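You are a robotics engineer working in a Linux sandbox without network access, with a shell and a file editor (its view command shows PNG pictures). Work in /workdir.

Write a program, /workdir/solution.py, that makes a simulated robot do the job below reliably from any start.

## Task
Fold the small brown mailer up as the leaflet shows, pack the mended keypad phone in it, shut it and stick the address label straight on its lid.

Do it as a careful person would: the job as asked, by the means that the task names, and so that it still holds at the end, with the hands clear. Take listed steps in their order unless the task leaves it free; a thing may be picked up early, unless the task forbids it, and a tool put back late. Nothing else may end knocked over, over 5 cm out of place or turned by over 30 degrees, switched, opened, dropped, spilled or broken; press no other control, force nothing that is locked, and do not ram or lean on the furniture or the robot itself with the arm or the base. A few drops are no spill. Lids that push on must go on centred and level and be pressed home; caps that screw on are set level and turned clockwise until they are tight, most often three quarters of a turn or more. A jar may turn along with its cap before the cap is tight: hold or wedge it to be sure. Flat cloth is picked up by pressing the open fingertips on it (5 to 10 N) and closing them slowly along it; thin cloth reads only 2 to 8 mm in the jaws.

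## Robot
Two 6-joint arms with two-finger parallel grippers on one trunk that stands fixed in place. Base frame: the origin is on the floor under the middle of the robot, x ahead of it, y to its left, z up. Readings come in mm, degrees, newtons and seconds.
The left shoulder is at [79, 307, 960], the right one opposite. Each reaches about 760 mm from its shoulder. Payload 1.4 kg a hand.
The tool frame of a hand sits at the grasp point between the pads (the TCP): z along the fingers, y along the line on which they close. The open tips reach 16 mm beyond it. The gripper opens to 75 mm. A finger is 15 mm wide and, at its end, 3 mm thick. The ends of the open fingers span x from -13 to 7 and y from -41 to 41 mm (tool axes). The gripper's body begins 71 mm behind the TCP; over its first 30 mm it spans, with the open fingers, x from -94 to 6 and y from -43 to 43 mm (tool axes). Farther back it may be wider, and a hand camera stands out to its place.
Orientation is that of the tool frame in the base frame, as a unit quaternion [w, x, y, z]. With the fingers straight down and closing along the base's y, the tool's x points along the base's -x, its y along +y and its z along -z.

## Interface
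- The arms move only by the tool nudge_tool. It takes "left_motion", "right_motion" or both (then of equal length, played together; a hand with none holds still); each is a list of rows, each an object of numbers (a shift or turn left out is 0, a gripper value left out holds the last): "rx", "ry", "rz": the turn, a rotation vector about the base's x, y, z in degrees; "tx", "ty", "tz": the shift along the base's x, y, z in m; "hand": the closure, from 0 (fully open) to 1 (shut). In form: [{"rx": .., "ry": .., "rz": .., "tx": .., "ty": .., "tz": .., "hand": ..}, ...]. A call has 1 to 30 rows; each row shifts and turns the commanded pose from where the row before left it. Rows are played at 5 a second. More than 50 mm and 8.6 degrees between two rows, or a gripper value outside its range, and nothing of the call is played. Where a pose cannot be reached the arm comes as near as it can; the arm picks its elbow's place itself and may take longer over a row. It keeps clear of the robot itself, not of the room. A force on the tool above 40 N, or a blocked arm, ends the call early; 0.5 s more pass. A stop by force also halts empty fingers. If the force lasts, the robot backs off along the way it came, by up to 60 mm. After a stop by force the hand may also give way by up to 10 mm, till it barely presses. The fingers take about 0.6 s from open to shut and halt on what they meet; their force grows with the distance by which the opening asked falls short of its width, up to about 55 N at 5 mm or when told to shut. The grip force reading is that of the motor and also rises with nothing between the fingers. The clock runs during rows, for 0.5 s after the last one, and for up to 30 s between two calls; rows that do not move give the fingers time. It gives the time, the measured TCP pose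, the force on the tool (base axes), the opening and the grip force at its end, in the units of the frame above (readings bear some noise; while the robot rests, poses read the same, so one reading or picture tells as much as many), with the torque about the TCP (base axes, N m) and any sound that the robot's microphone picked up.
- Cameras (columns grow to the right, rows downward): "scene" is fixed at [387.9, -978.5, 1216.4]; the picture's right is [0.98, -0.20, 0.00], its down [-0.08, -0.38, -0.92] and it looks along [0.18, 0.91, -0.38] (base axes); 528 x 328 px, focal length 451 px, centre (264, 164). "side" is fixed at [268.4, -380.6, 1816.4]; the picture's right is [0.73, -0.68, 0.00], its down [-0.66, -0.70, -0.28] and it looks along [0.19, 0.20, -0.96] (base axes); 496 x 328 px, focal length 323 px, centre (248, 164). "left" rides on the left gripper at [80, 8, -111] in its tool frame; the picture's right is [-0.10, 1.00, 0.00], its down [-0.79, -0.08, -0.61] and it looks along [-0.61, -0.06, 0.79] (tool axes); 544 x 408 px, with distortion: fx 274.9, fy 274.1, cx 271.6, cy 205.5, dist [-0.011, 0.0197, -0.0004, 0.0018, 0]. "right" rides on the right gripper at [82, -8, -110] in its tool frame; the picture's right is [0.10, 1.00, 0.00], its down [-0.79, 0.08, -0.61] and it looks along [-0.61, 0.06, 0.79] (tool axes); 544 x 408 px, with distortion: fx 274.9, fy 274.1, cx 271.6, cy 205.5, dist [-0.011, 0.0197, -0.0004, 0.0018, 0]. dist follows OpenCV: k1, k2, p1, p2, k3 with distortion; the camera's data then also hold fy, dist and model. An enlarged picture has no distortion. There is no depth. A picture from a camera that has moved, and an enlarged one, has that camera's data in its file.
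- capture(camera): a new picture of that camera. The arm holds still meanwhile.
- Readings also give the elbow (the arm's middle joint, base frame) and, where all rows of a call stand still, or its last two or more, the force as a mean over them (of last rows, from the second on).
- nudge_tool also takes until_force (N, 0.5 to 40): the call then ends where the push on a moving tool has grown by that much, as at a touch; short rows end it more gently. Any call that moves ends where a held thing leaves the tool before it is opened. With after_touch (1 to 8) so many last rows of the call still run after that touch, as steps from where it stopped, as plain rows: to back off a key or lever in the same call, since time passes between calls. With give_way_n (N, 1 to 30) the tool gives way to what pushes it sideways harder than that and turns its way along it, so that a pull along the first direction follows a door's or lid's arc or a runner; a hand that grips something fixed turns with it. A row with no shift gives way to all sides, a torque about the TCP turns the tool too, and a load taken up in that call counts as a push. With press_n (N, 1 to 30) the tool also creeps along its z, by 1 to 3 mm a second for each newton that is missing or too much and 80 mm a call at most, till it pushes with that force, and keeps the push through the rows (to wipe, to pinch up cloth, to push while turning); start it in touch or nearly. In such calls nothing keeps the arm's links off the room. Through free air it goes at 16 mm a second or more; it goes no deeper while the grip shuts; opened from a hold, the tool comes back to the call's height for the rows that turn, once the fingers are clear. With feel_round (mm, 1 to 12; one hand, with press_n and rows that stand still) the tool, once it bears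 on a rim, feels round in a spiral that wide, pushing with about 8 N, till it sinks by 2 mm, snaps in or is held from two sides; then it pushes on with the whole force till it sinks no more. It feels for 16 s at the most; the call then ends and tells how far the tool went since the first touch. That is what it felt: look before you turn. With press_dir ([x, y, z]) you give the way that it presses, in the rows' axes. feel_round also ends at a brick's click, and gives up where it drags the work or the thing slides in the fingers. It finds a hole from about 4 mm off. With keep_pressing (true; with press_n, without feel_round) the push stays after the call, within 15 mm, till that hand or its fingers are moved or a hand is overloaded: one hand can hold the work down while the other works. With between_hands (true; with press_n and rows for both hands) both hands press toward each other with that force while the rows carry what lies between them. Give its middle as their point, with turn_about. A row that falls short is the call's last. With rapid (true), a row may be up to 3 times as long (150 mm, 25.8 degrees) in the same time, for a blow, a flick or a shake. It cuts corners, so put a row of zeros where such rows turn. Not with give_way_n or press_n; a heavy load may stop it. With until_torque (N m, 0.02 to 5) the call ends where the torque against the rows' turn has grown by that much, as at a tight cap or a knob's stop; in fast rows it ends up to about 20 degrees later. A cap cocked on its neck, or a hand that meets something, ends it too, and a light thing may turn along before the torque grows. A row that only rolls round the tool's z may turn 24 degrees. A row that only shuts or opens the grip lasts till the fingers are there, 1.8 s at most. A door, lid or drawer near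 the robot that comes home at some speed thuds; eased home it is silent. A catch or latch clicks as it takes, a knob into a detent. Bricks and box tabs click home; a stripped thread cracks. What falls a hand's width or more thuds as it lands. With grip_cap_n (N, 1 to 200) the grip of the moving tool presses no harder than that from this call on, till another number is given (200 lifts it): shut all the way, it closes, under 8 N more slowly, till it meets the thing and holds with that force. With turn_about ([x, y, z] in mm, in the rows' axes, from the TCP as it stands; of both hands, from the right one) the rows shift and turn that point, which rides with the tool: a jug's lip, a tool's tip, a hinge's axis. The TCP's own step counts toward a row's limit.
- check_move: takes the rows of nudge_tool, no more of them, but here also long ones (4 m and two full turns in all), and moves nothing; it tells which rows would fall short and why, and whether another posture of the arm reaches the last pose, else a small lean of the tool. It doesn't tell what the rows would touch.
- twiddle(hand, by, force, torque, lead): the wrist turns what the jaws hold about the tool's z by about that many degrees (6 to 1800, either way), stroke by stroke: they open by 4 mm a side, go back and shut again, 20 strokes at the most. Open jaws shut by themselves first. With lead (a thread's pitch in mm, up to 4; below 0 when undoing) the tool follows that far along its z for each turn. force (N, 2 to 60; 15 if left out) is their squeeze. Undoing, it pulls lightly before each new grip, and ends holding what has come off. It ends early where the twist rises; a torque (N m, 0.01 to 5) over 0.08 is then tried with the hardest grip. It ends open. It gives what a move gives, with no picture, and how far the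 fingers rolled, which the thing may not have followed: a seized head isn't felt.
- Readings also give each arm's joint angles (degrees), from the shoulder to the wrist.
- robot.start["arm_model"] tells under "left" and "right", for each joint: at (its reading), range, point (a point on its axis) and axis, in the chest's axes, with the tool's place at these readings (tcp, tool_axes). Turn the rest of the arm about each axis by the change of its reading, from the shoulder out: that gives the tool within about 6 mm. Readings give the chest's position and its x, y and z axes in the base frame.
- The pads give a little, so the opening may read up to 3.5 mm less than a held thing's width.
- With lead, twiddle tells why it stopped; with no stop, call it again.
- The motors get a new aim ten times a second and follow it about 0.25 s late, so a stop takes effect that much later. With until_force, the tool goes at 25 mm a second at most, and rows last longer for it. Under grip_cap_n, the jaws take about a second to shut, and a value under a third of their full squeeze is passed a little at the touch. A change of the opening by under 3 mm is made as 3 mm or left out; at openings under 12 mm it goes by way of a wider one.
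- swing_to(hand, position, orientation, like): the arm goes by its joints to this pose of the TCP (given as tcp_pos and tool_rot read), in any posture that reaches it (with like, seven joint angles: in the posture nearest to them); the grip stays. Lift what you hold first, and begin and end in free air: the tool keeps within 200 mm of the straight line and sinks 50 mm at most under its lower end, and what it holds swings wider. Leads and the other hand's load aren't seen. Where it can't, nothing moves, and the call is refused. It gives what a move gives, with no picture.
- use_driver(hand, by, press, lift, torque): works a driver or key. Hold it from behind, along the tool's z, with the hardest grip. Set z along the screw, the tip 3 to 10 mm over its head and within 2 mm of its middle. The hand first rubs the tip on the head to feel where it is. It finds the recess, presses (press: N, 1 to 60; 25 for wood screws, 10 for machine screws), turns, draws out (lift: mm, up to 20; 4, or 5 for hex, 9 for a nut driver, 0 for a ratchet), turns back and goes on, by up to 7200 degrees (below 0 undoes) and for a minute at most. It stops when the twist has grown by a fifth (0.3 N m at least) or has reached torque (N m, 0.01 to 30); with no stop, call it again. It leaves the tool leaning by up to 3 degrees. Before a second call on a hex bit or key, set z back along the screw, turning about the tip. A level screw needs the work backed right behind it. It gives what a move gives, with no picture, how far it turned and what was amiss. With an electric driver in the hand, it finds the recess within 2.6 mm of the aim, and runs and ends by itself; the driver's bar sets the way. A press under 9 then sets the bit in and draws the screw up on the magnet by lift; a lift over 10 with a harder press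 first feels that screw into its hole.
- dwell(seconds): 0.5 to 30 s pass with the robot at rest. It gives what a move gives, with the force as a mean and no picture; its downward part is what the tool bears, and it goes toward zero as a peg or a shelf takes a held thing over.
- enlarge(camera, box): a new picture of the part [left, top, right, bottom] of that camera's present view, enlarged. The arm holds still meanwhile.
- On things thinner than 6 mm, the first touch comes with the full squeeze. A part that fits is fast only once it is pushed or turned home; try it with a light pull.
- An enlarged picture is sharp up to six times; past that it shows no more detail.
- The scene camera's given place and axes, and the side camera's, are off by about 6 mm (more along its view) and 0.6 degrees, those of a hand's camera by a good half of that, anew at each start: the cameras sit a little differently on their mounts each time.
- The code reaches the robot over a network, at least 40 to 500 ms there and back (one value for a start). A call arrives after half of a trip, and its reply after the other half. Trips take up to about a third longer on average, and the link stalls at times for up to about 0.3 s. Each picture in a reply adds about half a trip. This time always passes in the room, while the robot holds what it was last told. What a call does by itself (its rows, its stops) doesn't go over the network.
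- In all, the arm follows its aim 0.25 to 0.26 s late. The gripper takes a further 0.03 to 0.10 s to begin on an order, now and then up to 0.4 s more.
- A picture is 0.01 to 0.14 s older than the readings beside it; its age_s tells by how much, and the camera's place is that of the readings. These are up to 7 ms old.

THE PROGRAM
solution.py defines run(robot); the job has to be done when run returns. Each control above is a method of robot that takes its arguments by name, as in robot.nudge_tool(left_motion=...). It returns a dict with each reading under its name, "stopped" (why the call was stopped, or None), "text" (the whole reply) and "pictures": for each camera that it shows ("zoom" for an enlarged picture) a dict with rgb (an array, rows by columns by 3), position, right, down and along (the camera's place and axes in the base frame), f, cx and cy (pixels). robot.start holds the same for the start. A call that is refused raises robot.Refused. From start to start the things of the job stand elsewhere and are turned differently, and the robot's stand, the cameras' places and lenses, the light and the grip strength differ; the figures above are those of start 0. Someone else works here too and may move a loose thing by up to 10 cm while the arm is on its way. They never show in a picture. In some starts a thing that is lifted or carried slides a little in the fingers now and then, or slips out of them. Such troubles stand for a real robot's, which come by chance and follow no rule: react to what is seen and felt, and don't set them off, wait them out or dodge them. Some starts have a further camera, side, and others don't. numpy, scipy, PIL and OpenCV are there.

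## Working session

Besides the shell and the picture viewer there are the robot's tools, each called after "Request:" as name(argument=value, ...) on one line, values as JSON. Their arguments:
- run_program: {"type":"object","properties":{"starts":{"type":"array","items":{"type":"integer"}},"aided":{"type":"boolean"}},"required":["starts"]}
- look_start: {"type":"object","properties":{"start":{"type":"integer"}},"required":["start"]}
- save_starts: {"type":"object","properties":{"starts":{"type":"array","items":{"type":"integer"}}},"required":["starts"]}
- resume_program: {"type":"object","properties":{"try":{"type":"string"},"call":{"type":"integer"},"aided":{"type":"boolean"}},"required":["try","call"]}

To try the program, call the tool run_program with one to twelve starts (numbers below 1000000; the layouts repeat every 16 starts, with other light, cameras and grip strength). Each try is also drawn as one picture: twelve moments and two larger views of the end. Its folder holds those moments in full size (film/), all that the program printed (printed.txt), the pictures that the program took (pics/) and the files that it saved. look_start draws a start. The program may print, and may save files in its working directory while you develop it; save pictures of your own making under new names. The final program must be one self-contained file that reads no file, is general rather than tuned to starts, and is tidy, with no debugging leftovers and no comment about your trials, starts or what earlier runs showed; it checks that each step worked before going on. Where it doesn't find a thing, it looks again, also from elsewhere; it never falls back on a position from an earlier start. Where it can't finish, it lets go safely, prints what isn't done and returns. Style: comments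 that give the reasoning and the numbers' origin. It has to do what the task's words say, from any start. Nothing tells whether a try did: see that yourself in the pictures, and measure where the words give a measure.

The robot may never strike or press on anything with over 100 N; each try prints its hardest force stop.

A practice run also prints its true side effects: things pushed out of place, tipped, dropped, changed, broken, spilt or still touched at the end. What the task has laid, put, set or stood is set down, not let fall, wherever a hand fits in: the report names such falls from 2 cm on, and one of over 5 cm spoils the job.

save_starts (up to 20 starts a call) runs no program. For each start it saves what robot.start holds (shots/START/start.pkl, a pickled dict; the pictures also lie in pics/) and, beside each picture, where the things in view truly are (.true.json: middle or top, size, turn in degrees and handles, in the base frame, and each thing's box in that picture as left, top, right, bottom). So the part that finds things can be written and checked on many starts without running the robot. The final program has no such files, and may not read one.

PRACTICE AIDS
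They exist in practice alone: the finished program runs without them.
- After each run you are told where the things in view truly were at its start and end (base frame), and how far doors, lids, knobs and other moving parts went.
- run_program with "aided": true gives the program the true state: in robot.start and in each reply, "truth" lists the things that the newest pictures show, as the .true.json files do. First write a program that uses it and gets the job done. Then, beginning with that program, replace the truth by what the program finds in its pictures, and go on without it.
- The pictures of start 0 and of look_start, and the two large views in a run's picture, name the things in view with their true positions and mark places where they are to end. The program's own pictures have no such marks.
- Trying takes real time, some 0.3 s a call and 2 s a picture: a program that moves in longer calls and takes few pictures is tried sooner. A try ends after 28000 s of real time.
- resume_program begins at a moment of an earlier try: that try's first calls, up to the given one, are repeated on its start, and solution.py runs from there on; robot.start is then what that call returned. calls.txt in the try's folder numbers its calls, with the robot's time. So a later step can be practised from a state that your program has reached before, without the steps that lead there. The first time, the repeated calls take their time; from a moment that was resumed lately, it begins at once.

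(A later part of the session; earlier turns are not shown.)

```bash
cd /workdir; cat src/45_moves.py src/50_views.py src/55_things.py
```

```text
# ---------------------------------------------------------------------------------------------------- moving
class Mover(Room):
    """Moves of the hands that all steps share."""

    def __init__(self, robot):
        super().__init__()
        self.rig = Rig(robot)
        self.arms = self.rig.arms

    def tip(self, arm, point=TIP):
        """Where a point of the tool is, in the mailer's frame."""
        return apply(inv(self.M) @ arm.pose(), point)

    def together(self, moves, **options):
        """moves: arm -> (poses, opening, force). Opening and force are one value or a list; None keeps the opening."""
        full = {}
        for arm, (path, opening, force) in moves.items():
            loads = [f if len(f) == 9 else load(f) for f in np.atleast_2d(np.zeros(3) if force is None else force)]
            full[arm] = (path, np.atleast_1d(arm.opening if opening is None else opening), loads)
        self.rig.play(full, **options)

    def go(self, arm, path, opening=None, force=None, **options):
        self.together({arm: (path, opening, force)}, **options)

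    def stay(self, arm, rows, opening=None, force=None, **options):
        self.go(arm, [arm.goal] * rows, opening, force, **options)

    def via(self, arm, keys, step=8, turn=5, opening=None, force=None, **options):
        """Straight from one key pose to the next."""
        path, openings = [arm.goal], [arm.opening]
        for T, width in zip(keys, np.broadcast_to(arm.opening if opening is None else opening, len(keys))):
            part = line(path[-1], T, step, turn)
            path += part
            openings += list(np.linspace(openings[-1], width, len(part) + 1)[1:])
        self.go(arm, path[1:], openings[1:], force, **options)

    def route(self, arm, goal, opening, other):
        """The shortest of some detours (higher, farther out, nearer) that is clear: poses, openings and spare room."""
        def numbers(T):
            back, lean, spin = Rotation.from_matrix(AHEAD.T @ T[:3, :3] @ UPRIGHT.T).as_euler("XYZ", degrees=True)
            return np.r_[apply(T, TIP), lean * arm.side, back, wrap(spin * arm.side - 30) + 30]  # as the wrist turns

        def poses(x):
            return place(AHEAD @ hand_turn(arm.side, x[..., 3:]), x[..., :3])

        start, end, routes = numbers(arm.goal), numbers(goal), []
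        for height in (0, 800, 850, 900, 960):
            a, b = (np.r_[x[:2], max(x[2], height), x[3:]] for x in (start, end))
            routes += [(start, a, (a + b) / 2 - (near, arm.side * out, 0, 0, 0, 0), b, end)
                       for out in (0, 80, 160) for near in (0, 90)]
        routes = np.array(routes)
        widths = np.array([arm.opening, arm.opening, (arm.opening + opening) / 2, opening, opening])
        t = np.linspace(0, 1, 7)[1:, None]
        samples = poses((routes[:, :-1, None] * (1 - t) + routes[:, 1:, None] * t).reshape(len(routes), -1, 6))
        sampled_widths = np.interp(np.arange(1, 25) / 6, range(5), widths)
        spare = self.spare(arm, samples[:1], sampled_widths, other=other)
        if spare[0] < 8:
            spare = self.spare(arm, samples, sampled_widths, other=other)
        lengths = np.linalg.norm(np.diff(routes[:len(spare), :, :3], axis=1), axis=-1).sum(1)
        k = np.argmax(np.minimum(spare, 8) - lengths / 100)
        path, openings = [], []
        for i, (a, b) in enumerate(zip(routes[k], routes[k][1:])):
            n = int(np.ceil(max(np.linalg.norm((b - a)[:3]) / 40, np.abs(b - a)[3:].sum() / 9)))
            path += list(poses(np.linspace(a, b, n + 1)[1:])) if n else []
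            openings += list(np.linspace(widths[i], widths[i + 1], n + 1)[1:])
        dev_route(self, arm, samples[k:k + 1], sampled_widths, other, spare[k])  #DEV
        return path or [goal], openings[:-1] + [opening], spare[k]

    def standing(self, arm):
        return swept(arm, [arm.goal], arm.opening)

    def travel(self, arm, goal, opening=None, **options):
        path, openings, spare = self.route(arm, goal, arm.opening if opening is None else opening,
                                           self.standing(self.arms[-arm.side]))
        if spare < -25:
            raise Failed(f"no way for the {arm.name} hand")
        self.go(arm, path, openings, **{"free": True, **options})

    def travel_both(self, goals, opening, **options):
        """goals: side -> pose. The hands go at the same time if they stay apart, else one after the other."""
        routes = {self.arms[side]: self.route(self.arms[side], T, opening, ()) for side, T in goals.items()}
        n = max(len(path) for path, _, _ in routes.values())
        a, b = (body(arm, np.array(padded(path, n)), padded(widths, n))[0] for arm, (path, widths, _) in routes.items())
        apart = (np.linalg.norm(a[:, :, None] - b[:, None], axis=-1) - RADIUS - RADIUS[:, None]).min()
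        if apart > 20 and min(spare for _, _, spare in routes.values()) > -25:
            self.together({arm: (path, widths, None) for arm, (path, widths, _) in routes.items()}, free=True, **options)
            return
        blocked = {s: self.route(self.arms[s], T, opening, self.standing(self.arms[-s]))[2] for s, T in goals.items()}
        for side in sorted(goals, key=blocked.get, reverse=True):
            self.travel(self.arms[side], goals[side], opening, **options)


# ---------------------------------------------------------------------------------------------------- pictures
def warmth(rgb):
    """The log of red over blue, which shade does not change: 0 on the bench, 0.46 on card, far below 0 on the phone."""
    return np.log((rgb[..., 0] + 6) / (rgb[..., 2] + 6))


def white_point(rgb):
    """A camera's colour cast. The grey bench is the coolest of the large bright things in a picture."""
    smooth = cv2.GaussianBlur(np.float32(rgb), (0, 0), 2)
    bright = smooth[smooth.mean(2) >= min(90, np.percentile(smooth.mean(2), 80))]
    grey = bright[np.abs(warmth(bright) - np.percentile(warmth(bright), 12)) < 0.02].mean(0)
    return grey / grey.mean()


class View:
    """A picture and the true pose of its camera."""

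    def __init__(self, picture, T, white=None):
        self.T, self.white = T, white_point(picture["rgb"]) if white is None else white
        self.rgb = np.float32(picture["rgb"] / self.white)
        self.focal = np.array([picture["f"], picture.get("fy", picture["f"])])
        self.centre = np.array([picture["cx"], picture["cy"]])
        self.distortion = picture.get("dist", np.zeros(5))
        self.size = np.array(self.rgb.shape[1::-1])
        smooth = cv2.GaussianBlur(self.rgb, (0, 0), 0.7)
        self.warmth, self.light = warmth(smooth), smooth.mean(2)
        black = np.uint8((smooth.max(2) < 62) & (np.abs(self.warmth) < 0.2))  # the robot's parts, which hide things
        self.hidden = np.float32(cv2.dilate(cv2.morphologyEx(black, cv2.MORPH_OPEN, np.ones((5, 5))), np.ones((7, 7))))

    def project(self, points, T=None):
        """Pixels of points, with OpenCV's lens model. Points behind the camera land outside the picture."""
        p = apply(inv(self.T if T is None else T), points)
        xy = np.where(p[..., 2:] > 20, p[..., :2] / np.maximum(p[..., 2:], 20), 5.0)
        k1, k2, p1, p2, k3 = self.distortion
        r2 = np.minimum((xy ** 2).sum(-1, keepdims=True), 3)
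        tangential = np.array([p2, p1])
        xy = xy * (1 + r2 * (k1 + r2 * (k2 + r2 * k3)) + 2 * (xy @ tangential)[..., None]) + r2 * tangential
        return xy * self.focal + self.centre

    def inside(self, pixels, border=3):
        return ((pixels > border) & (pixels < self.size - border)).all(-1)

    @staticmethod
    def sample(image, pixels):
        """Values of an image between its pixels, whose middles lie at half numbers."""
        flat = np.float32(pixels.reshape(-1, 2) - 0.5)
        grid = np.resize(flat, (len(flat) // 1000 + 1, 1000, 2))  # remap takes no very long rows
        values = cv2.remap(np.float32(image), grid, None, cv2.INTER_LINEAR, borderMode=cv2.BORDER_REPLICATE)
        return values.reshape(-1, *image.shape[2:])[:len(flat)].reshape(pixels.shape[:-1] + image.shape[2:])

    def brown(self):
        """+1 where the picture shows card, -1 where it shows something else, 0 where the robot hides it."""
        return np.clip((self.warmth - 0.26) / 0.12, -1, 1) * (1 - self.hidden)

    def seen_from_above(self, image, grid):
        pixels = self.project(grid)
        return self.sample(image, pixels) * self.inside(pixels)

    def edges(self, image, points, along, reach, T=None, past_dark=False):
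        """Looks for the strongest fall of an image across an outline, within `reach` pixels to either side.

        Gives the pixels found, the outward normals there, and the height of the fall (0 where it cannot be seen).
        """
        pixels = self.project(points, T)
        normal = unit(self.project(points + along, T) - pixels)[:, ::-1] * (-1, 1)
        steps = np.arange(-reach - 1, reach + 1.01, 0.25)
        probes = pixels[:, None] + steps[:, None] * normal[:, None]
        profile, hidden = self.sample(image, probes), self.hidden * (not past_dark)
        fall, steps = (profile[:, :-8] - profile[:, 8:]) * (self.sample(hidden, probes)[:, 4:-4] < 0.5), steps[4:-4]
        height = fall.max(1, keepdims=True)
        weight = np.maximum(fall - 0.6 * height, 0) * (np.abs(steps - steps[fall.argmax(1), None]) < 2.5)
        found = pixels + normal * ((weight @ steps) / (weight.sum(1) + 1e-9))[:, None]
        return found, normal, height[:, 0] * self.inside(pixels, 4) * (self.sample(hidden, found) < 0.1)


def ground_grid(centre, half, z, pitch):
    """Points on a level, indexed [y, x] like an image."""
    xs, ys = (centre[k] + np.arange(-half[k], half[k] + 1, pitch) for k in (0, 1))
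    return lifted(np.stack(np.meshgrid(xs, ys), -1), z)


def match_shape(evidence, grid, outline, yaws, rim):
    """Where an outline best covers positive evidence and has negative evidence in a rim round it.

    Gives the pose and the score, which is 1 if all of shape and rim agree.
    """
    pitch = grid[0, 1, 0] - grid[0, 0, 0]
    middle = (outline.min(0) + outline.max(0)) / 2
    r = int((np.linalg.norm(outline - middle, axis=1).max() + rim) / pitch) + 1
    evidence, best = np.float32(np.pad(evidence, r)), (-np.inf, None)
    for yaw in yaws:
        R, shape = rot(EZ, yaw)[:2, :2], np.zeros((2 * r + 1, 2 * r + 1), np.uint8)
        cv2.fillPoly(shape, [np.int32(((outline - middle) @ R.T / pitch + r) * 16)], 1, shift=4)
        ring = (cv2.distanceTransform(1 - shape, cv2.DIST_L2, 3) <= rim / pitch) & (shape == 0)
        scores = cv2.matchTemplate(evidence, np.float32(shape / shape.sum() - ring / ring.sum()) / 2, cv2.TM_CCORR)
        _, score, _, (i, j) = cv2.minMaxLoc(scores)
        if score > best[0]:
            best = (score, level(*(grid[j, i, :2] - R @ middle), yaw, grid[0, 0, 2]))
    return best[1], best[0]


def find_blank(views):
    """The flat blank's rough pose anywhere on the bench, and how well it matches."""
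    grid = ground_grid((450, 0), (400, 520), TABLE + CARD, 5)
    evidence = np.clip(sum(view.seen_from_above(view.brown(), grid) for view in views) / 2, -1, 1)
    return match_shape(evidence, grid, BLANK, range(-180, 180, 4), 25)


BLANK_EDGE = edge_samples(BLANK, 4)


def camera_from_blank(view, M):
    """The camera's pose in the frame of the flat blank, and the information matrix of that fit; None if it fails.

    The pose read from the motors is some degrees off, so the blank is first matched as a whole.
    """
    grid = ground_grid(apply(M, (0, 70, 0)), (320, 320), TABLE + CARD, 4)
    yaw = xy_yaw(M)[2]
    rough, _ = match_shape(view.seen_from_above(view.brown(), grid), grid, BLANK, yaw + np.arange(-12, 13, 3), 25)
    T, (points, along) = inv(rough) @ view.T, BLANK_EDGE
    image = cv2.GaussianBlur(view.rgb[..., 0] - view.rgb[..., 2], (0, 0), 0.6)
    for reach in (24, 16, 10, 6, 4, 3, 3):
        found, normal, height = view.edges(image, points, along, reach, T)
        use = height > 12
        if use.sum() < 60:
            return None

        def misfit(x):
            pixels = view.project(points[use], T @ pose(from_rotvec(x[3:] / 200), x[:3]))
            return ((pixels - found[use]) * normal[use]).sum(1)

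        fit = least_squares(misfit, np.zeros(6), loss="cauchy", f_scale=max(0.4, reach / 8))
        T = T @ pose(from_rotvec(fit.x[3:] / 200), fit.x[:3])
    dev_log("  blank fit", use.sum(), round(float(np.median(np.abs(fit.fun))), 2), verbose=True)  #DEV
    return (T, fit.jac.T @ fit.jac) if np.median(np.abs(fit.fun)) < 0.3 and use.sum() > 100 else None


def calibrate_arms(arms, M, sightings):
    """Fits both arms' 18 numbers and the blank's pose to sightings (arm, joint angles, camera pose, information).

    Gives the blank's pose, and each sighting's remaining misfit in mm.
    """
    spread = np.r_[30, 30, 10, np.tile([2] * 6 + [3] * 3 + [0.3] * 3 + [10, 10, 5, 1, 1, 1], 2)]  # of the priors
    prior = np.r_[0, 0, 0, np.tile(np.eye(18)[16] * SHOULDER_TILT, 2)]
    first, x, start = {-1: 3, 1: 21}, prior.copy(), xy_yaw(M)
    for _ in range(5):
        M, rows, values, misfits = level(*(start + x[:3])), [np.diag(1 / spread)], [(prior - x) / spread], []
        for side, arm in arms.items():
            arm.calibrate(x[first[side]:first[side] + 18])
        for arm, q, seen, information in sightings:
            T, J = arm.chain.jacobian(q + arm.zero)
            camera = arm.base @ T @ arm.mount

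            def at_camera(twists, origin):
                moved = twists[:3] + np.cross(twists[3:].T, camera[:3, 3] - origin).T
                return np.vstack([camera[:3, :3].T @ moved, camera[:3, :3].T @ twists[3:] * 200])

            free, by_joints = np.diag([1, 1, 1, RAD, RAD, RAD]), at_camera(J, (arm.base @ T)[:3, 3]) * RAD
            slope = np.zeros((6, 39))
            slope[:, :3] = -at_camera(free[:, [0, 1, 5]], M[:3, 3])
            slope[:, first[arm.side]:first[arm.side] + 18] = np.hstack(
                [by_joints, np.diag([1, 1, 1] + [200 * RAD] * 3), at_camera(free, arm.chain.points[0])])
            error = diff(inv(camera) @ M @ seen, np.eye(4)) * (1, 1, 1, 200, 200, 200)
            # Edges are good to 0.6 pixels, and the joints to 0.05 degrees.
            noise = np.linalg.inv(information) * 0.6 ** 2 + by_joints @ by_joints.T * 0.05 ** 2 + np.eye(6) * 0.01
            whiten = np.linalg.inv(np.linalg.cholesky(noise))
            whiten /= np.sqrt(1 + (whiten @ error) @ (whiten @ error) / 400)  # a stray sighting counts little
            rows.append(whiten @ slope)
            values.append(whiten @ error)
            misfits.append(np.linalg.norm(apply(M @ seen @ inv(arm.mount), TIP) - apply(arm.base @ T, TIP)))
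        x += np.linalg.lstsq(np.vstack(rows), np.concatenate(values), rcond=None)[0]
    dev_log("  cal", x[3:21], x[21:], verbose=True)  #DEV
    return M, np.array(misfits)


# ---------------------------------------------------------------------------------------------------- other things
# Sizes as measured in calibrated pictures; the leaflet is an A3 board that leans back on a stand.
PHONE = np.array([112, 48, 17.0])
FEEDER = np.array([120, 118, 75.0])
LABEL = np.array([60, 90.0])
LABEL_OUT = 38  # the label's middle lies this far in front of the feeder's
LEAFLET = np.array([420, 297.0])
LEAFLET_SLOPE = 60


def mosaic(views, image, grid):
    """The median of what the views show at the points of a grid; only what truly lies there is sharp in it."""
    layers = []
    for view in views:
        pixels = view.project(grid)
        layers.append(np.where(view.inside(pixels) & (view.sample(view.hidden, pixels) < 0.1),
                               view.sample(image(view), pixels), np.nan))
    layers, count = np.sort(layers, 0), np.isfinite(layers).sum(0)
    return np.take_along_axis(layers, np.maximum(count - 1, 0)[None] // 2, 0)[0]


def find_bench(views, M):
    """The bench's near edge (x) and left edge (y), and the pose of the leaflet's foot (None if it is not seen).

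    The bench is square to the robot. It is the coolest grey in sight; floor, walls and paper are all warmer.
    """
    grid = ground_grid((550, 50), (400, 550), TABLE, 4)
    warm = cv2.medianBlur(np.float32(np.nan_to_num(mosaic(views, lambda view: view.warmth, grid), nan=-1)), 3)
    known = (warm > -0.1) & (BLANK_SHAPE.distance(apply(inv(M), grid)) > 6)
    bench = np.clip((0.03 - warm) / 0.02, -1, 1) * known
    xs, ys = grid[0, :, 0], grid[:, 0, 1]
    # The corner that has the most bench beyond it and to its right.
    covered = np.cumsum(np.cumsum(bench[:, xs < 620][:, ::-1], 1)[:, ::-1], 0)
    j, i = np.unravel_index(covered.argmax(), covered.shape)
    near, left = xs[i], ys[j]
    paper = -bench * ((grid[..., 0] > near + 250) & (grid[..., 1] < left))
    foot, score = match_shape(paper, grid, rectangle(LEAFLET[0], 40) + (0, 20), range(-120, -59, 2), 24)
    return near, left, foot if score > 0.3 else None


def blue_patches(view):
    """The outlines of blue things. The phone is blue all round its dark face, so their hulls show all of it."""
    blue = np.uint8((view.warmth < -0.35) & (view.rgb[..., 2] > 30))
    contours = cv2.findContours(cv2.morphologyEx(blue, cv2.MORPH_CLOSE, np.ones((9, 9))), cv2.RETR_EXTERNAL,
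                                cv2.CHAIN_APPROX_SIMPLE)[0]
    return [hull for hull in map(cv2.convexHull, contours) if cv2.contourArea(hull) > 80]


def find_phone(views, floor=TABLE):
    """The pose of the middle of the phone's underside, or None. Fits a box with round corners to its silhouettes."""
    grid, patches, evidence = ground_grid((470, 0), (330, 520), floor + PHONE[2], 4), [], 0
    for view in views:
        patches.append(blue_patches(view))
        filled = cv2.drawContours(np.zeros_like(view.light), patches[-1], -1, 1.0, cv2.FILLED)
        evidence = evidence + view.seen_from_above(filled - (1 - filled) * (1 - view.hidden), grid)
    rough, score = match_shape(np.clip(evidence, -1, 1), grid, rectangle(*PHONE[:2]), range(-90, 90, 6), 16)
    if score < 0.4:
        return None
    corners = np.vstack([rectangle(*(PHONE[:2] - cut)) for cut in ((0, 12), (3.5, 3.5), (12, 0))])
    corners = np.vstack([lifted(corners, 2), lifted(corners, PHONE[2] - 1)])
    directions, extents = np.array([(cos(a), sin(a)) for a in range(0, 360, 15)]), []
    for view, hulls in zip(views, patches):
        middle = view.project(rough[:3, 3]).tolist()
        for hull in (h[:, 0] + 0.5 for h in hulls if cv2.pointPolygonTest(h, middle, False) > 0):
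            farthest = hull[(hull @ directions.T).argmax(0)]
            free = view.inside(farthest) & (view.sample(view.hidden, farthest + 4 * directions) < 0.1)
            extents.append((view, directions[free], (farthest * directions).sum(1)[free]))
    if sum(len(extent) for _, _, extent in extents) < 12:
        return None

    def misfit(x):  # x[3] lets the blur of the pictures widen all silhouettes alike
        points = apply(level(*x[:3], floor), corners)
        return np.concatenate([(view.project(points) @ ways.T).max(0) + x[3] - extent for view, ways, extent in extents])

    return level(*least_squares(misfit, [*xy_yaw(rough), 0], loss="cauchy", f_scale=0.7).x[:3], floor)


def whiteness(view):
    """+1 on the label, with its print closed over, about 0 on the bench, and -1 on the dark feeder."""
    bench = np.median(view.light[(np.abs(view.warmth) < 0.03) & (view.light > 90)])
    closed = cv2.morphologyEx(view.light, cv2.MORPH_CLOSE, np.ones((9, 9)))
    return np.interp(closed / min(bench, 195), (0.45, 1, 1.2), (-1, 0, 1)) * (view.warmth < 0.08)


def fit_label(views, make, x, spread, reaches=(10, 6, 4, 3)):
    """Moves the label's outline make(x) onto its edges in the pictures; `spread` is how well x is known already.

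    Gives x and the share of the outline that was found where the fit has it.
    """
    (points, along), start = edge_samples(rectangle(*LABEL), 3), np.r_[x, 0.0]
    x = start  # its last number lets the blur of the pictures widen the outline
    for reach in reaches:
        L, edges = make(x[:-1]), []
        for view in views:
            found, normal, height = view.edges(view.light, apply(L, points), along @ L[:3, :3].T, reach, past_dark=True)
            edges.append((view, points[height > 12], found[height > 12], normal[height > 12]))

        def misfit(x):
            return np.concatenate([((view.project(apply(make(x[:-1]), p)) - found) * normal).sum(1) + x[-1]
                                   for view, p, found, normal in edges] + [(x - start) / np.r_[spread, 0.3] * 0.5])

        fit = least_squares(misfit, x, loss="cauchy", f_scale=reach / 6)
        x = fit.x
    return x[:-1], (np.abs(fit.fun[:-len(x)]) < 1.5).sum() / len(points) / len(views)


def find_label(views):
    """The pose of the label on its feeder, or None. Its free end (-Y) points roughly at the robot."""
    top = TABLE + FEEDER[2]
    grid, corners = ground_grid((470, 0), (330, 560), top, 3), lifted(rectangle(*LABEL))
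    evidence = sum(view.seen_from_above(whiteness(view), grid) for view in views)
    rough, score = match_shape(np.clip(evidence / min(2, len(views)), -1, 1), grid, rectangle(*LABEL), range(-150, -29, 4), 12)
    views = [view for view in views if view.inside(view.project(apply(rough, corners))).all()
             and view.sample(whiteness(view), view.project(apply(rough, 0.8 * corners))).min() > 0]
    if score < 0.4 or not views:
        return None
    x, share = fit_label(views, lambda x: level(*x, top), xy_yaw(rough), [20, 20, 10])
    dev_log("  label", x, round(score, 2), round(share, 2), len(views), verbose=True)  #DEV
    return level(*x, top) if share > 0.35 else None
```

```bash
cd /workdir; cat src/70_survey.py src/75_pushing.py src/88_stations.py
```

```text
# ---------------------------------------------------------------------------------------------------- looking round
class Surveyor(Mover):
    """Finds the things on the bench."""

    def picture(self, arm):
        return View(self.rig.call("capture", camera=arm.name)["pictures"][arm.name], arm.pose() @ arm.mount)

    def overview(self, back):
        """A picture from each hand, high over its half of the bench; the more `back`, the farther out it looks."""
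        self.travel_both({side: place(AHEAD @ hand_turn(side, (0, back, 0)), (290 + 2 * back, -190 * side, 980))
                          for side in HANDS}, 0, cap=20, rest=2)
        return [self.picture(arm) for arm in self.arms.values()]

    def calibration_poses(self, arm, count, seed):
        """Poses that see the blank from 200 to 290 mm above it, with joint angles as unlike each other as can be."""
        rng, n = np.random.default_rng(seed), 1500
        R = AHEAD @ hand_turn(arm.side, rng.uniform((-20, -15, -30), (45, 45, 110), (n, 3)))
        sight = R @ (-0.45, 0, 0.89)  # a little above the middle of the picture, where the fingers are not
        target = apply(self.M, (0, 30, 0)) + lifted(rng.uniform(-40, 40, (n, 2)))
        T = place(R, target + sight * (rng.uniform(200, 290, n) / sight[:, 2])[:, None], arm.mount[:3, 3])
        x, y, z = T[:, :3, 3].T
        T = T[(z > 870) & (z < 1050) & (x > 200) & (x < 500) & (np.abs(y) < 330)]  # above the feeder, short of the leaflet
        T = T[self.spare(arm, T[:, None], 0, other=self.standing(self.arms[-arm.side])) > 5][:60]
        if len(T) < count:
            raise Failed("the blank lies where the cameras cannot see it well")
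        q = np.array([arm.chain.inverse(t, arm.q)[0] for t in T])
        scaled = (q - q.mean(0)) / q.std(0)
        chosen = [np.argmax((scaled ** 2).sum(1))]
        while len(chosen) < count:
            chosen.append(np.argmax(np.min([((scaled - scaled[k]) ** 2).sum(1) for k in chosen], 0)))
        return T[sorted(chosen, key=lambda k: q[k, 5])]

    def parking(self, side):
        return place(AHEAD @ hand_turn(side, (10, 5, 20)), (320, self.M[1, 3] / 2 - 320 * side, 940))

    def park(self):
        self.travel_both({side: self.parking(side) for side in HANDS}, 0, cap=20, rest=0)

    def calibrate(self):
        sightings = []
        for side, arm in self.arms.items():
            aside = place(AHEAD @ hand_turn(-side, (10, 10, 20)), (290, 420 * side, 960))
            self.travel_both({-side: aside, side: arm.goal}, 0)
            for T in self.calibration_poses(arm, 7, 0):
                self.travel(arm, T, rest=2)
                view = self.picture(arm)
                fit = camera_from_blank(view, self.M)
                if fit:
                    sightings.append((arm, arm.bent(), *fit))
        self.M, misfits = calibrate_arms(self.arms, self.M, sightings)
        dev_log("  misfits", misfits)  #DEV

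    def note_phone(self, phone):
        self.phone, self.blocks["phone"] = phone, (shift(phone, EZ * PHONE[2] / 2), PHONE / 2)

    def note_label(self, label):
        self.label = label
        self.blocks["feeder"] = (label @ pose(None, (0, LABEL_OUT, -FEEDER[2] / 2)), FEEDER / 2)
        self.blocks["label"] = (label, np.r_[LABEL / 2, 1])

    def survey(self):
        for arm in self.arms.values():
            self.rig.anchor(arm)
        views = self.overview(5) + self.overview(35)
        fixed = [View(p, camera_pose(p)) for name, p in self.rig.robot.start["pictures"].items() if name not in HANDS.values()]
        self.M, score = find_blank(views + fixed)
        self.calibrate()
        views = self.overview(5) + self.overview(35)
        self.white = {side: view.white for side, view in zip(self.arms, views)}
        dev_gauge(self)  #DEV
        dev_dump("overview2", views, self.M)  #DEV
        self.near, self.left, foot = find_bench(views, self.M)
        board = foot @ about((0, 0, 0), EX, LEAFLET_SLOPE) @ pose(None, (0, LEAFLET[1] / 2, -40))
        self.blocks["leaflet"] = (board, np.r_[LEAFLET / 2, 40])
        self.note_phone(find_phone(views))
        self.note_label(find_label(views))
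        dev_log("  bench", self.near, self.left, xy_yaw(foot), "phone", xy_yaw(self.phone), "label", xy_yaw(self.label))  #DEV

    def viewpoint(self, arm):
        """Each hand sees the mailer aslant from its own side, in the upper part of its picture, above the fingers."""
        height = max(apply(F, lifted(PANELS[name].outline.points))[:, 2].max() for name, F in frames(self.angles).items())
        target = apply(self.M, (0, 45 if self.angles["back"] < 50 else 5, min(height / 3, 45)))

        def make(x):
            R = AHEAD @ hand_tilt(arm.side, x[:, 0], x[:, 1])
            camera = target - R @ (-sin(18), 0, cos(18)) * x[:, 2:]
            return inv(self.M) @ place(R, camera, arm.mount[:3, 3])[:, None]

        return self.M @ self.best(arm, make, [20, 48, 330], [12, 15, 50], 0)[0][0]

    def look(self):
        self.travel_both({side: self.viewpoint(arm) for side, arm in self.arms.items()}, 0, cap=20, rest=2)
        views = [self.picture(arm) for arm in self.arms.values()]
        dev_look(self, views)  #DEV
        self.park()


# ---------------------------------------------------------------------------------------------------- pushing card
# How a hand meets the card, in the mailer's frame: the tool's pose, the way it pushes, the creases that have
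# changed, the opening, and the point of the tool that touches.
Touch = namedtuple("Touch", "pose push creases opening point", defaults=(0.0, TIP))
Hold = namedtuple("Hold", "arm pose opening force point", defaults=(16, TIP))  # 16 N bear the side load of any fold
STILL = np.eye(4)[None]


class Plan:
    """A hand's way through one fold.

    key(u, x) gives the Touch at the stage u. The numbers x set the hand's posture and are chosen for room. The ways
    in and out are rows of stage, stand-off against the push and a further shift; `wide` is the opening on them.
    """

    def __init__(self, room, arm, key, entry, stages, leave, like, span, touch, other=(), wide=None, before=None):
        self.arm, self.key, self.wide = arm, key, wide
        self.entry, self.leave = (self.dense(rows) for rows in (entry, leave))
        rows = self.entry + [(u,) for u in stages] + self.leave
        touches = [self.on_way(row, np.array(like, float)) for row in rows]
        openings, self.states = [t.opening for t in touches], [room.state(**t.creases) for t in touches]
        if before:
            self.states[:len(self.entry)] = [room.state(**before)] * len(self.entry)
        path, self.x = room.best(arm, lambda x: np.stack([self.on_way(row, x).pose for row in rows], 1), like, span,
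                                 openings, self.states, touch, other)
        self.space = swept(arm, room.M @ path, openings)

    @staticmethod
    def dense(rows):
        rows = [np.pad(np.array(row, float), (0, 5 - len(row))) for row in rows]
        return [r for a, b in zip(rows, rows[1:]) for r in np.linspace(a, b, int(np.abs(b - a).max() / 25) + 2)[:-1]] + rows[-1:]

    def on_way(self, row, x=None):
        touch = self.key(row[0], self.x if x is None else x)
        if len(row) == 1:
            return touch
        return touch._replace(pose=shift(touch.pose, row[2:] - touch.push * row[1]), opening=self.wide or touch.opening)

    def at(self, u):
        return self.key(u, self.x)


class Pusher(Surveyor):
    """Contact moves. The arms are too soft to go where they are told against card, so the load is fed forward."""

    def work(self, arm, path, opening=None, force=(0, 0, 0), point=TIP, **options):
        """A move with poses and forces in the mailer's frame."""
        forces, points = np.broadcast_arrays(np.atleast_2d(force), np.atleast_2d(point))
        loads = [load(self.M[:3, :3] @ f, p) for f, p in zip(forces, points)]
        self.go(arm, list(self.M @ np.asarray(path)), opening, loads, **options)

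    def through(self, arm, touches, step=12, **options):
        self.via(arm, [self.M @ t.pose for t in touches], step, opening=[t.opening for t in touches], **options)

    def exact(self, arm, point=TIP, tolerance=2):
        """Makes up for the joints that friction has stopped short."""
        for _ in range(2):
            if np.linalg.norm(apply(arm.goal, point) - apply(arm.pose(), point)) > tolerance:
                short = arm.goal_q - SLACK * arm.heading - arm.q
                arm.offset += 0.9 * short * (short * arm.heading > 0)
                self.stay(arm, 1, rest=0)

    def approach(self, plan, cap=20):
        first = plan.on_way(plan.entry[0])
        self.travel(plan.arm, self.M @ first.pose, first.opening, cap=cap, rest=0)

    def enter(self, plan, **options):
        self.through(plan.arm, [plan.on_way(row) for row in plan.entry[1:]], **{"free": True, **options})

    def leave(self, plan, *stages):
        """Lets the card spring back through these stages, and draws the hand out."""
        self.through(plan.arm, [plan.at(u) for u in stages] + [plan.on_way(row) for row in plan.leave], rest=0)

    def plan_hold(self, arm, like, span, other, states=None, opening=40, moves=STILL):
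        """A place for the fingertips on the card that lies on the bench: X to the hand's side, Y, and its hand_tilt.

        Apart, the two fingertips also keep the mailer from turning.
        """
        def make(x):
            return moves @ place(hand_tilt(arm.side, *x[:, 2:].T), vector(x[:, 0] * arm.side, x[:, 1], 0))[:, None]

        return Hold(arm, self.best(arm, make, like, span, opening, states, other=other)[0][0], opening)

    def hold(self, hold, high=0):
        """Presses the mailer on the bench."""
        arm, T, opening, force, point = hold._replace(pose=self.M @ hold.pose)
        self.travel(arm, shift(T, EZ * (52 + high) - T[:3, 2] * 12), opening, cap=20, rest=0)
        self.via(arm, [shift(T, EZ * (10 + high))], step=15, rest=0, free=True)
        for share in (1, 0.8, 0.6):  # friction in the joints can pass for the 40 N that stop the robot
            path = line(arm.goal, shift(T, EZ), 5)
            ramp = np.clip(np.arange(len(path) + 3) + 2 - len(path), 0, 4) / 4
            try:
                return self.go(arm, path + path[-1:] * 3, force=[load(-EZ * force * share * f, point) for f in ramp], rest=0)
            except Stopped:
                continue
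        raise Failed(f"the {arm.name} hand cannot hold the mailer down")

    def unhold(self, arm):
        self.via(arm, [shift(arm.goal, EZ * 10), shift(arm.goal, EZ * 50 - arm.goal[:3, 2] * 15)], step=15, rest=0)

    def follow(self, plan, first, last, stride, slope, force=0.5, most=18, tolerance=2.5, push=None):
        """Folds from stage to stage, and sets the push by how far the finger lags. slope: N per degree to expect."""
        arm, stages = plan.arm, np.linspace(first - stride, last + stride, 80)
        track = np.array([apply(t.pose, t.point) for t in map(plan.at, stages)])
        u, reached, stalls = first, first, 0
        seen = []  #DEV
        while stalls < 5:
            before, was = u, force
            if u - reached < 0.7 * stride:
                u = min(last, u + stride)
                force = min(most, force + slope * (u - before))
            stalls, rows = 0 if u > before else stalls + 1, max(3, int((u - before) / 9) + 2)
            touches = [plan.at(v) for v in np.linspace(before, u, rows)[1:]]
            ways = np.array([t.push if push is None else push for t in touches])
            self.work(arm, [t.pose for t in touches], [t.opening for t in touches],
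                      ways * np.linspace(was, force, rows)[1:, None], [t.point for t in touches], rest=0)
            touch, way = touches[-1], ways[-1]
            tip = self.tip(arm, touch.point)
            reached, lag = stages[np.linalg.norm(track - tip, axis=1).argmin()], (apply(touch.pose, touch.point) - tip) @ way
            seen.append("%.3g>%.3g(%.1fN e%.0f p%.0f)" % (u, reached, force, lag, np.linalg.norm(apply(touch.pose, touch.point) - tip - lag * way)))  #DEV
            if u == last and lag < tolerance:
                break
            way = self.M[:3, :3] @ way
            stiffness = min(1 / (way @ arm.compliance(touch.point) @ way), 0.6)
            force = float(np.clip(force + np.clip(lag, -8, 8) * (stiffness + 0.08), 0, most))
        dev_log("  follow", *seen, verbose=True)  #DEV
        dev_peek(self, "followed")  #DEV
        return force

    def guide(self, plan, stages, force, most, tolerance, across):
        """Keeps a finger on its track in the upright plane that holds the axis `across`, whatever the card does."""
        arm, R, plane, force = plan.arm, self.M[:3, :3], across + EZ, np.array(force, float)
        seen = []  #DEV
        for before, u in zip(stages, stages[1:]):
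            for start in (before, u, u):
                touches = [plan.at(v) for v in ((start + u) / 2, u)]
                point = touches[-1].point
                self.work(arm, [t.pose for t in touches], [t.opening for t in touches], force, point, rest=0)
                error = (apply(touches[-1].pose, point) - self.tip(arm, point)) * plane
                seen.append("%.1f:F%.0f,%.0f e%.0f,%.0f w%.0f" % (u, force @ across, force[2], error @ across, error[2], arm.width - touches[-1].opening))  #DEV
                more = np.linalg.solve(R.T @ arm.compliance(point) @ R + 0.5 * np.eye(3), error)
                force = force + 0.55 * unit(more) * min(np.linalg.norm(more), 2.5)
                force = unit(force) * min(np.linalg.norm(force), most)
                if np.linalg.norm(error) < (1 if u == stages[-1] else 2) * tolerance:
                    break
        dev_log("  guide", " | ".join(seen), verbose=True)  #DEV
        dev_peek(self, "guided")  #DEV
        return force


# ---------------------------------------------------------------------------------------------------- making room
SLIDE_N, SLIDE_MU = 8, 0.5
HOME = np.array([410, 10, -88])  # x, y and yaw of the mailer that suit both arms in nearly all steps
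RIMS = {name: edge_samples(panel.outline.points, 25)[0] for name, panel in PANELS.items()}
WORK_AREA = Outline(mirrored([(150, -115), (250, -65), (250, 170), (110, 260)]))  # where the hands come low


def spread_out(points, places, z):
    """The points of a thing at each of many places (x, y, yaw)."""
    return points @ np.swapaxes(turned("ZX", places[..., 2], 0), -1, -2) + lifted(places[..., None, :2], z)


class Stager(Packer):
    """Moves the mailer to where the next step has room, and the phone out of the way."""

    def leeway(self, places, ignore=()):
        """The mm that the mailer has to spare at places (x, y, yaw): to other things, and before it tips off the bench."""
        points = np.vstack([apply(F, RIMS[name]) for name, F in frames(self.angles).items()])
        points = spread_out(points, places, TABLE + CARD)
        gaps = [block_gap(points, block).min(-1) + 12 * (name == "trunk")
                for name, block in self.blocks.items() if name not in ignore]
        return np.min(gaps + [places[..., 0] - self.near - 60, self.left - 90 - places[..., 1]], 0)

    def way(self, goal, ignore=()):
        """The best of many ways to slide the mailer to a place, each through two others; and its leeway."""
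        rng, start, middle = np.random.default_rng(0), xy_yaw(self.M), np.array([0, 45, 0])

        def moved(places, sign):  # the blank needs least room when it turns about its middle
            return places + sign * (turned("ZX", places[..., 2], 0) @ middle)

        turn = wrap(goal[2] - start[2])
        ends = [moved(np.array([start, (*goal[:2], start[2] + t)]), 1) for t in (turn, turn - 360 * np.sign(turn))[:1 + (abs(turn) > 100)]]
        keys = np.repeat([np.linspace(*pair, 4) for pair in ends], 150, 0)
        keys[:, 1:3] += rng.normal(0, (45, 60, abs(turn) / 5), (len(keys), 2, 3)) * (np.arange(len(keys)) % 150 / 100)[:, None, None]
        t = np.linspace(0, 1, 7)[1:, None]
        ways = moved((keys[:, :-1, None] * (1 - t) + keys[:, 1:, None] * t).reshape(len(keys), -1, 3), -1)
        allowance = max(0, 15 - self.leeway(start, ignore)) * np.linspace(1, -1, ways.shape[1]).clip(0)  # to get out of a tight spot
        leeway = (self.leeway(ways, ignore) + allowance).min(1)
        lengths = np.linalg.norm(np.diff(keys, axis=1) * (1, 1, 2), axis=-1).sum(1)
        k = np.argmax(np.minimum(leeway, 20) - lengths / 40)
        return np.vstack([start, ways[k]]), leeway[k]

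    def stroke(self, way):
        """Slides the mailer along the first part of a way, under the open fingertips of the hand that suits it best."""
        way = way[:max(2, np.sum(np.maximum.accumulate(np.abs(way[:, 2] - way[0, 2])) < 75))]
        moves = np.array([inv(self.M) @ level(*p) for p in way])
        sampled = moves[np.linspace(0, len(way) - 1, 4).astype(int)]
        states, holds = [self.angles] + [{}] * 3, []
        for side, arm in self.arms.items():
            self.cramp = side * way[:, 1].mean() / 50
            like = [0, 35 * (self.angles["back"] < 15) - 4, 12, 45 - side * wrap(way[[0, -1], 2].mean() + 90), 0]
            try:
                hold = (self.plan_rail(arm, (), states, sampled) if self.packed
                        else self.plan_hold(arm, like, [20, 10, 12, 70, 0], (), states, 60, sampled))
                holds.append((self.cramp, side, hold))
            except Failed:
                continue
        if not holds:
            raise Failed("neither hand can slide the mailer")
        hold = min(holds)[2]._replace(force=SLIDE_N)
        arm, grips, force = hold.arm, self.M @ moves @ hold.pose, hold.force
        self.hold(hold)
        path = [T for a, b in zip(grips, grips[1:]) for T in line(a, b, 8, 4)]
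        steps = np.diff([apply(T, TIP) for T in [grips[0]] + path], axis=0)
        self.go(arm, path, force=unit(steps) * SLIDE_MU * force - force * EZ)
        dev_log("  slid", arm.name, way[0], way[-1], "tip lag", apply(arm.goal, TIP) - apply(arm.pose(), TIP), diff(arm.goal, arm.pose())[5] / RAD)  #DEV
        self.M = level(*way[-1])
        self.go(arm, [arm.pose()] * 2, force=[-force / 2 * EZ, 0 * EZ], rest=0)
        self.unhold(arm)

    def rate(self, step, place, ignore=()):
        """The room that a step would lack with the mailer at a place."""
        here, blocks, self.M, self.cramp = self.M, self.blocks, level(*place), 0
        self.blocks = {name: block for name, block in blocks.items() if name not in ignore}
        try:
            next(step())
            return self.cramp
        except Failed:
            return np.inf
        finally:
            self.M, self.blocks = here, blocks

    def station(self, step):
        """A place where the step has clearly more room than it has here, or None."""
        here = xy_yaw(self.M)
        cramp = self.rate(step, here) + max(0, 8 - self.leeway(here)) if abs(wrap(here[2] + 90)) < 45 else np.inf
        if cramp <= 4:
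            return None
        places = HOME + np.stack(np.meshgrid(range(-140, 81, 20), range(-120, 121, 30), range(-24, 25, 12)), -1).reshape(-1, 3)
        cost = np.linalg.norm((places - HOME) * (1, 0.7, 2), axis=1) + 8 * np.maximum(0, 25 - self.leeway(places, ["phone"]))
        best, tried = (cramp - 4, None), []
        for p in places[np.argsort(cost)]:
            if best[0] <= 2 or len(tried) == 8:
                break
            if all(np.linalg.norm((p - q) * (1, 0.7, 2)) > 35 for q in tried):
                tried.append(p)
                rated = self.rate(step, p, ["phone"]) + max(0, 8 - self.leeway(p, ["phone"])) + len(tried) / 2
                best = min(best, (rated, p), key=lambda pair: pair[0])
        dev_log("  station", here, np.round(cramp), "->", best, len(tried))  #DEV
        return best[1]

    def phone_place(self, way):
        """Where to put the phone so that it is clear of the mailer's way and of the hands' work; None if it is."""
        grid = np.meshgrid(np.arange(self.near + 35, 640, 15), np.arange(-50, self.left - 30, 15), range(0, 180, 30))
        places = np.vstack([xy_yaw(self.phone), np.stack(grid, -1).reshape(-1, 3)])
        rim = spread_out(edge_samples(rectangle(*PHONE[:2]), 16)[0], places, TABLE + 8)
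        clear = np.min([WORK_AREA.distance(apply(inv(level(*way[-1])), rim)) + 10]
                       + [BLANK_SHAPE.distance(apply(inv(level(*p)), rim)) - 10 for p in way], 0).min(1)
        # The open fingers need 20 mm beside the phone, and the gripper's body 50 beside anything tall.
        gaps = [block_gap(rim, block).min(1) - 40 for name, block in self.blocks.items() if name != "phone"]
        gaps += [rim[..., 0].min(1) - self.near + 5, self.left - rim[..., 1].max(1) + 5,
                 560 - np.linalg.norm(places[:, :2] - self.arms[-1].chain.points[0, :2], axis=1)]
        score = np.minimum(np.min([clear] + gaps, 0), 20) - np.linalg.norm(places - places[0], axis=1) / 60
        dev_log("  phone clear", round(clear[0]), places[score.argmax()], round(score.max()), verbose=True)  #DEV
        return level(*places[score.argmax()], TABLE) if clear[0] < min(5, score.max() - 5) else None
```

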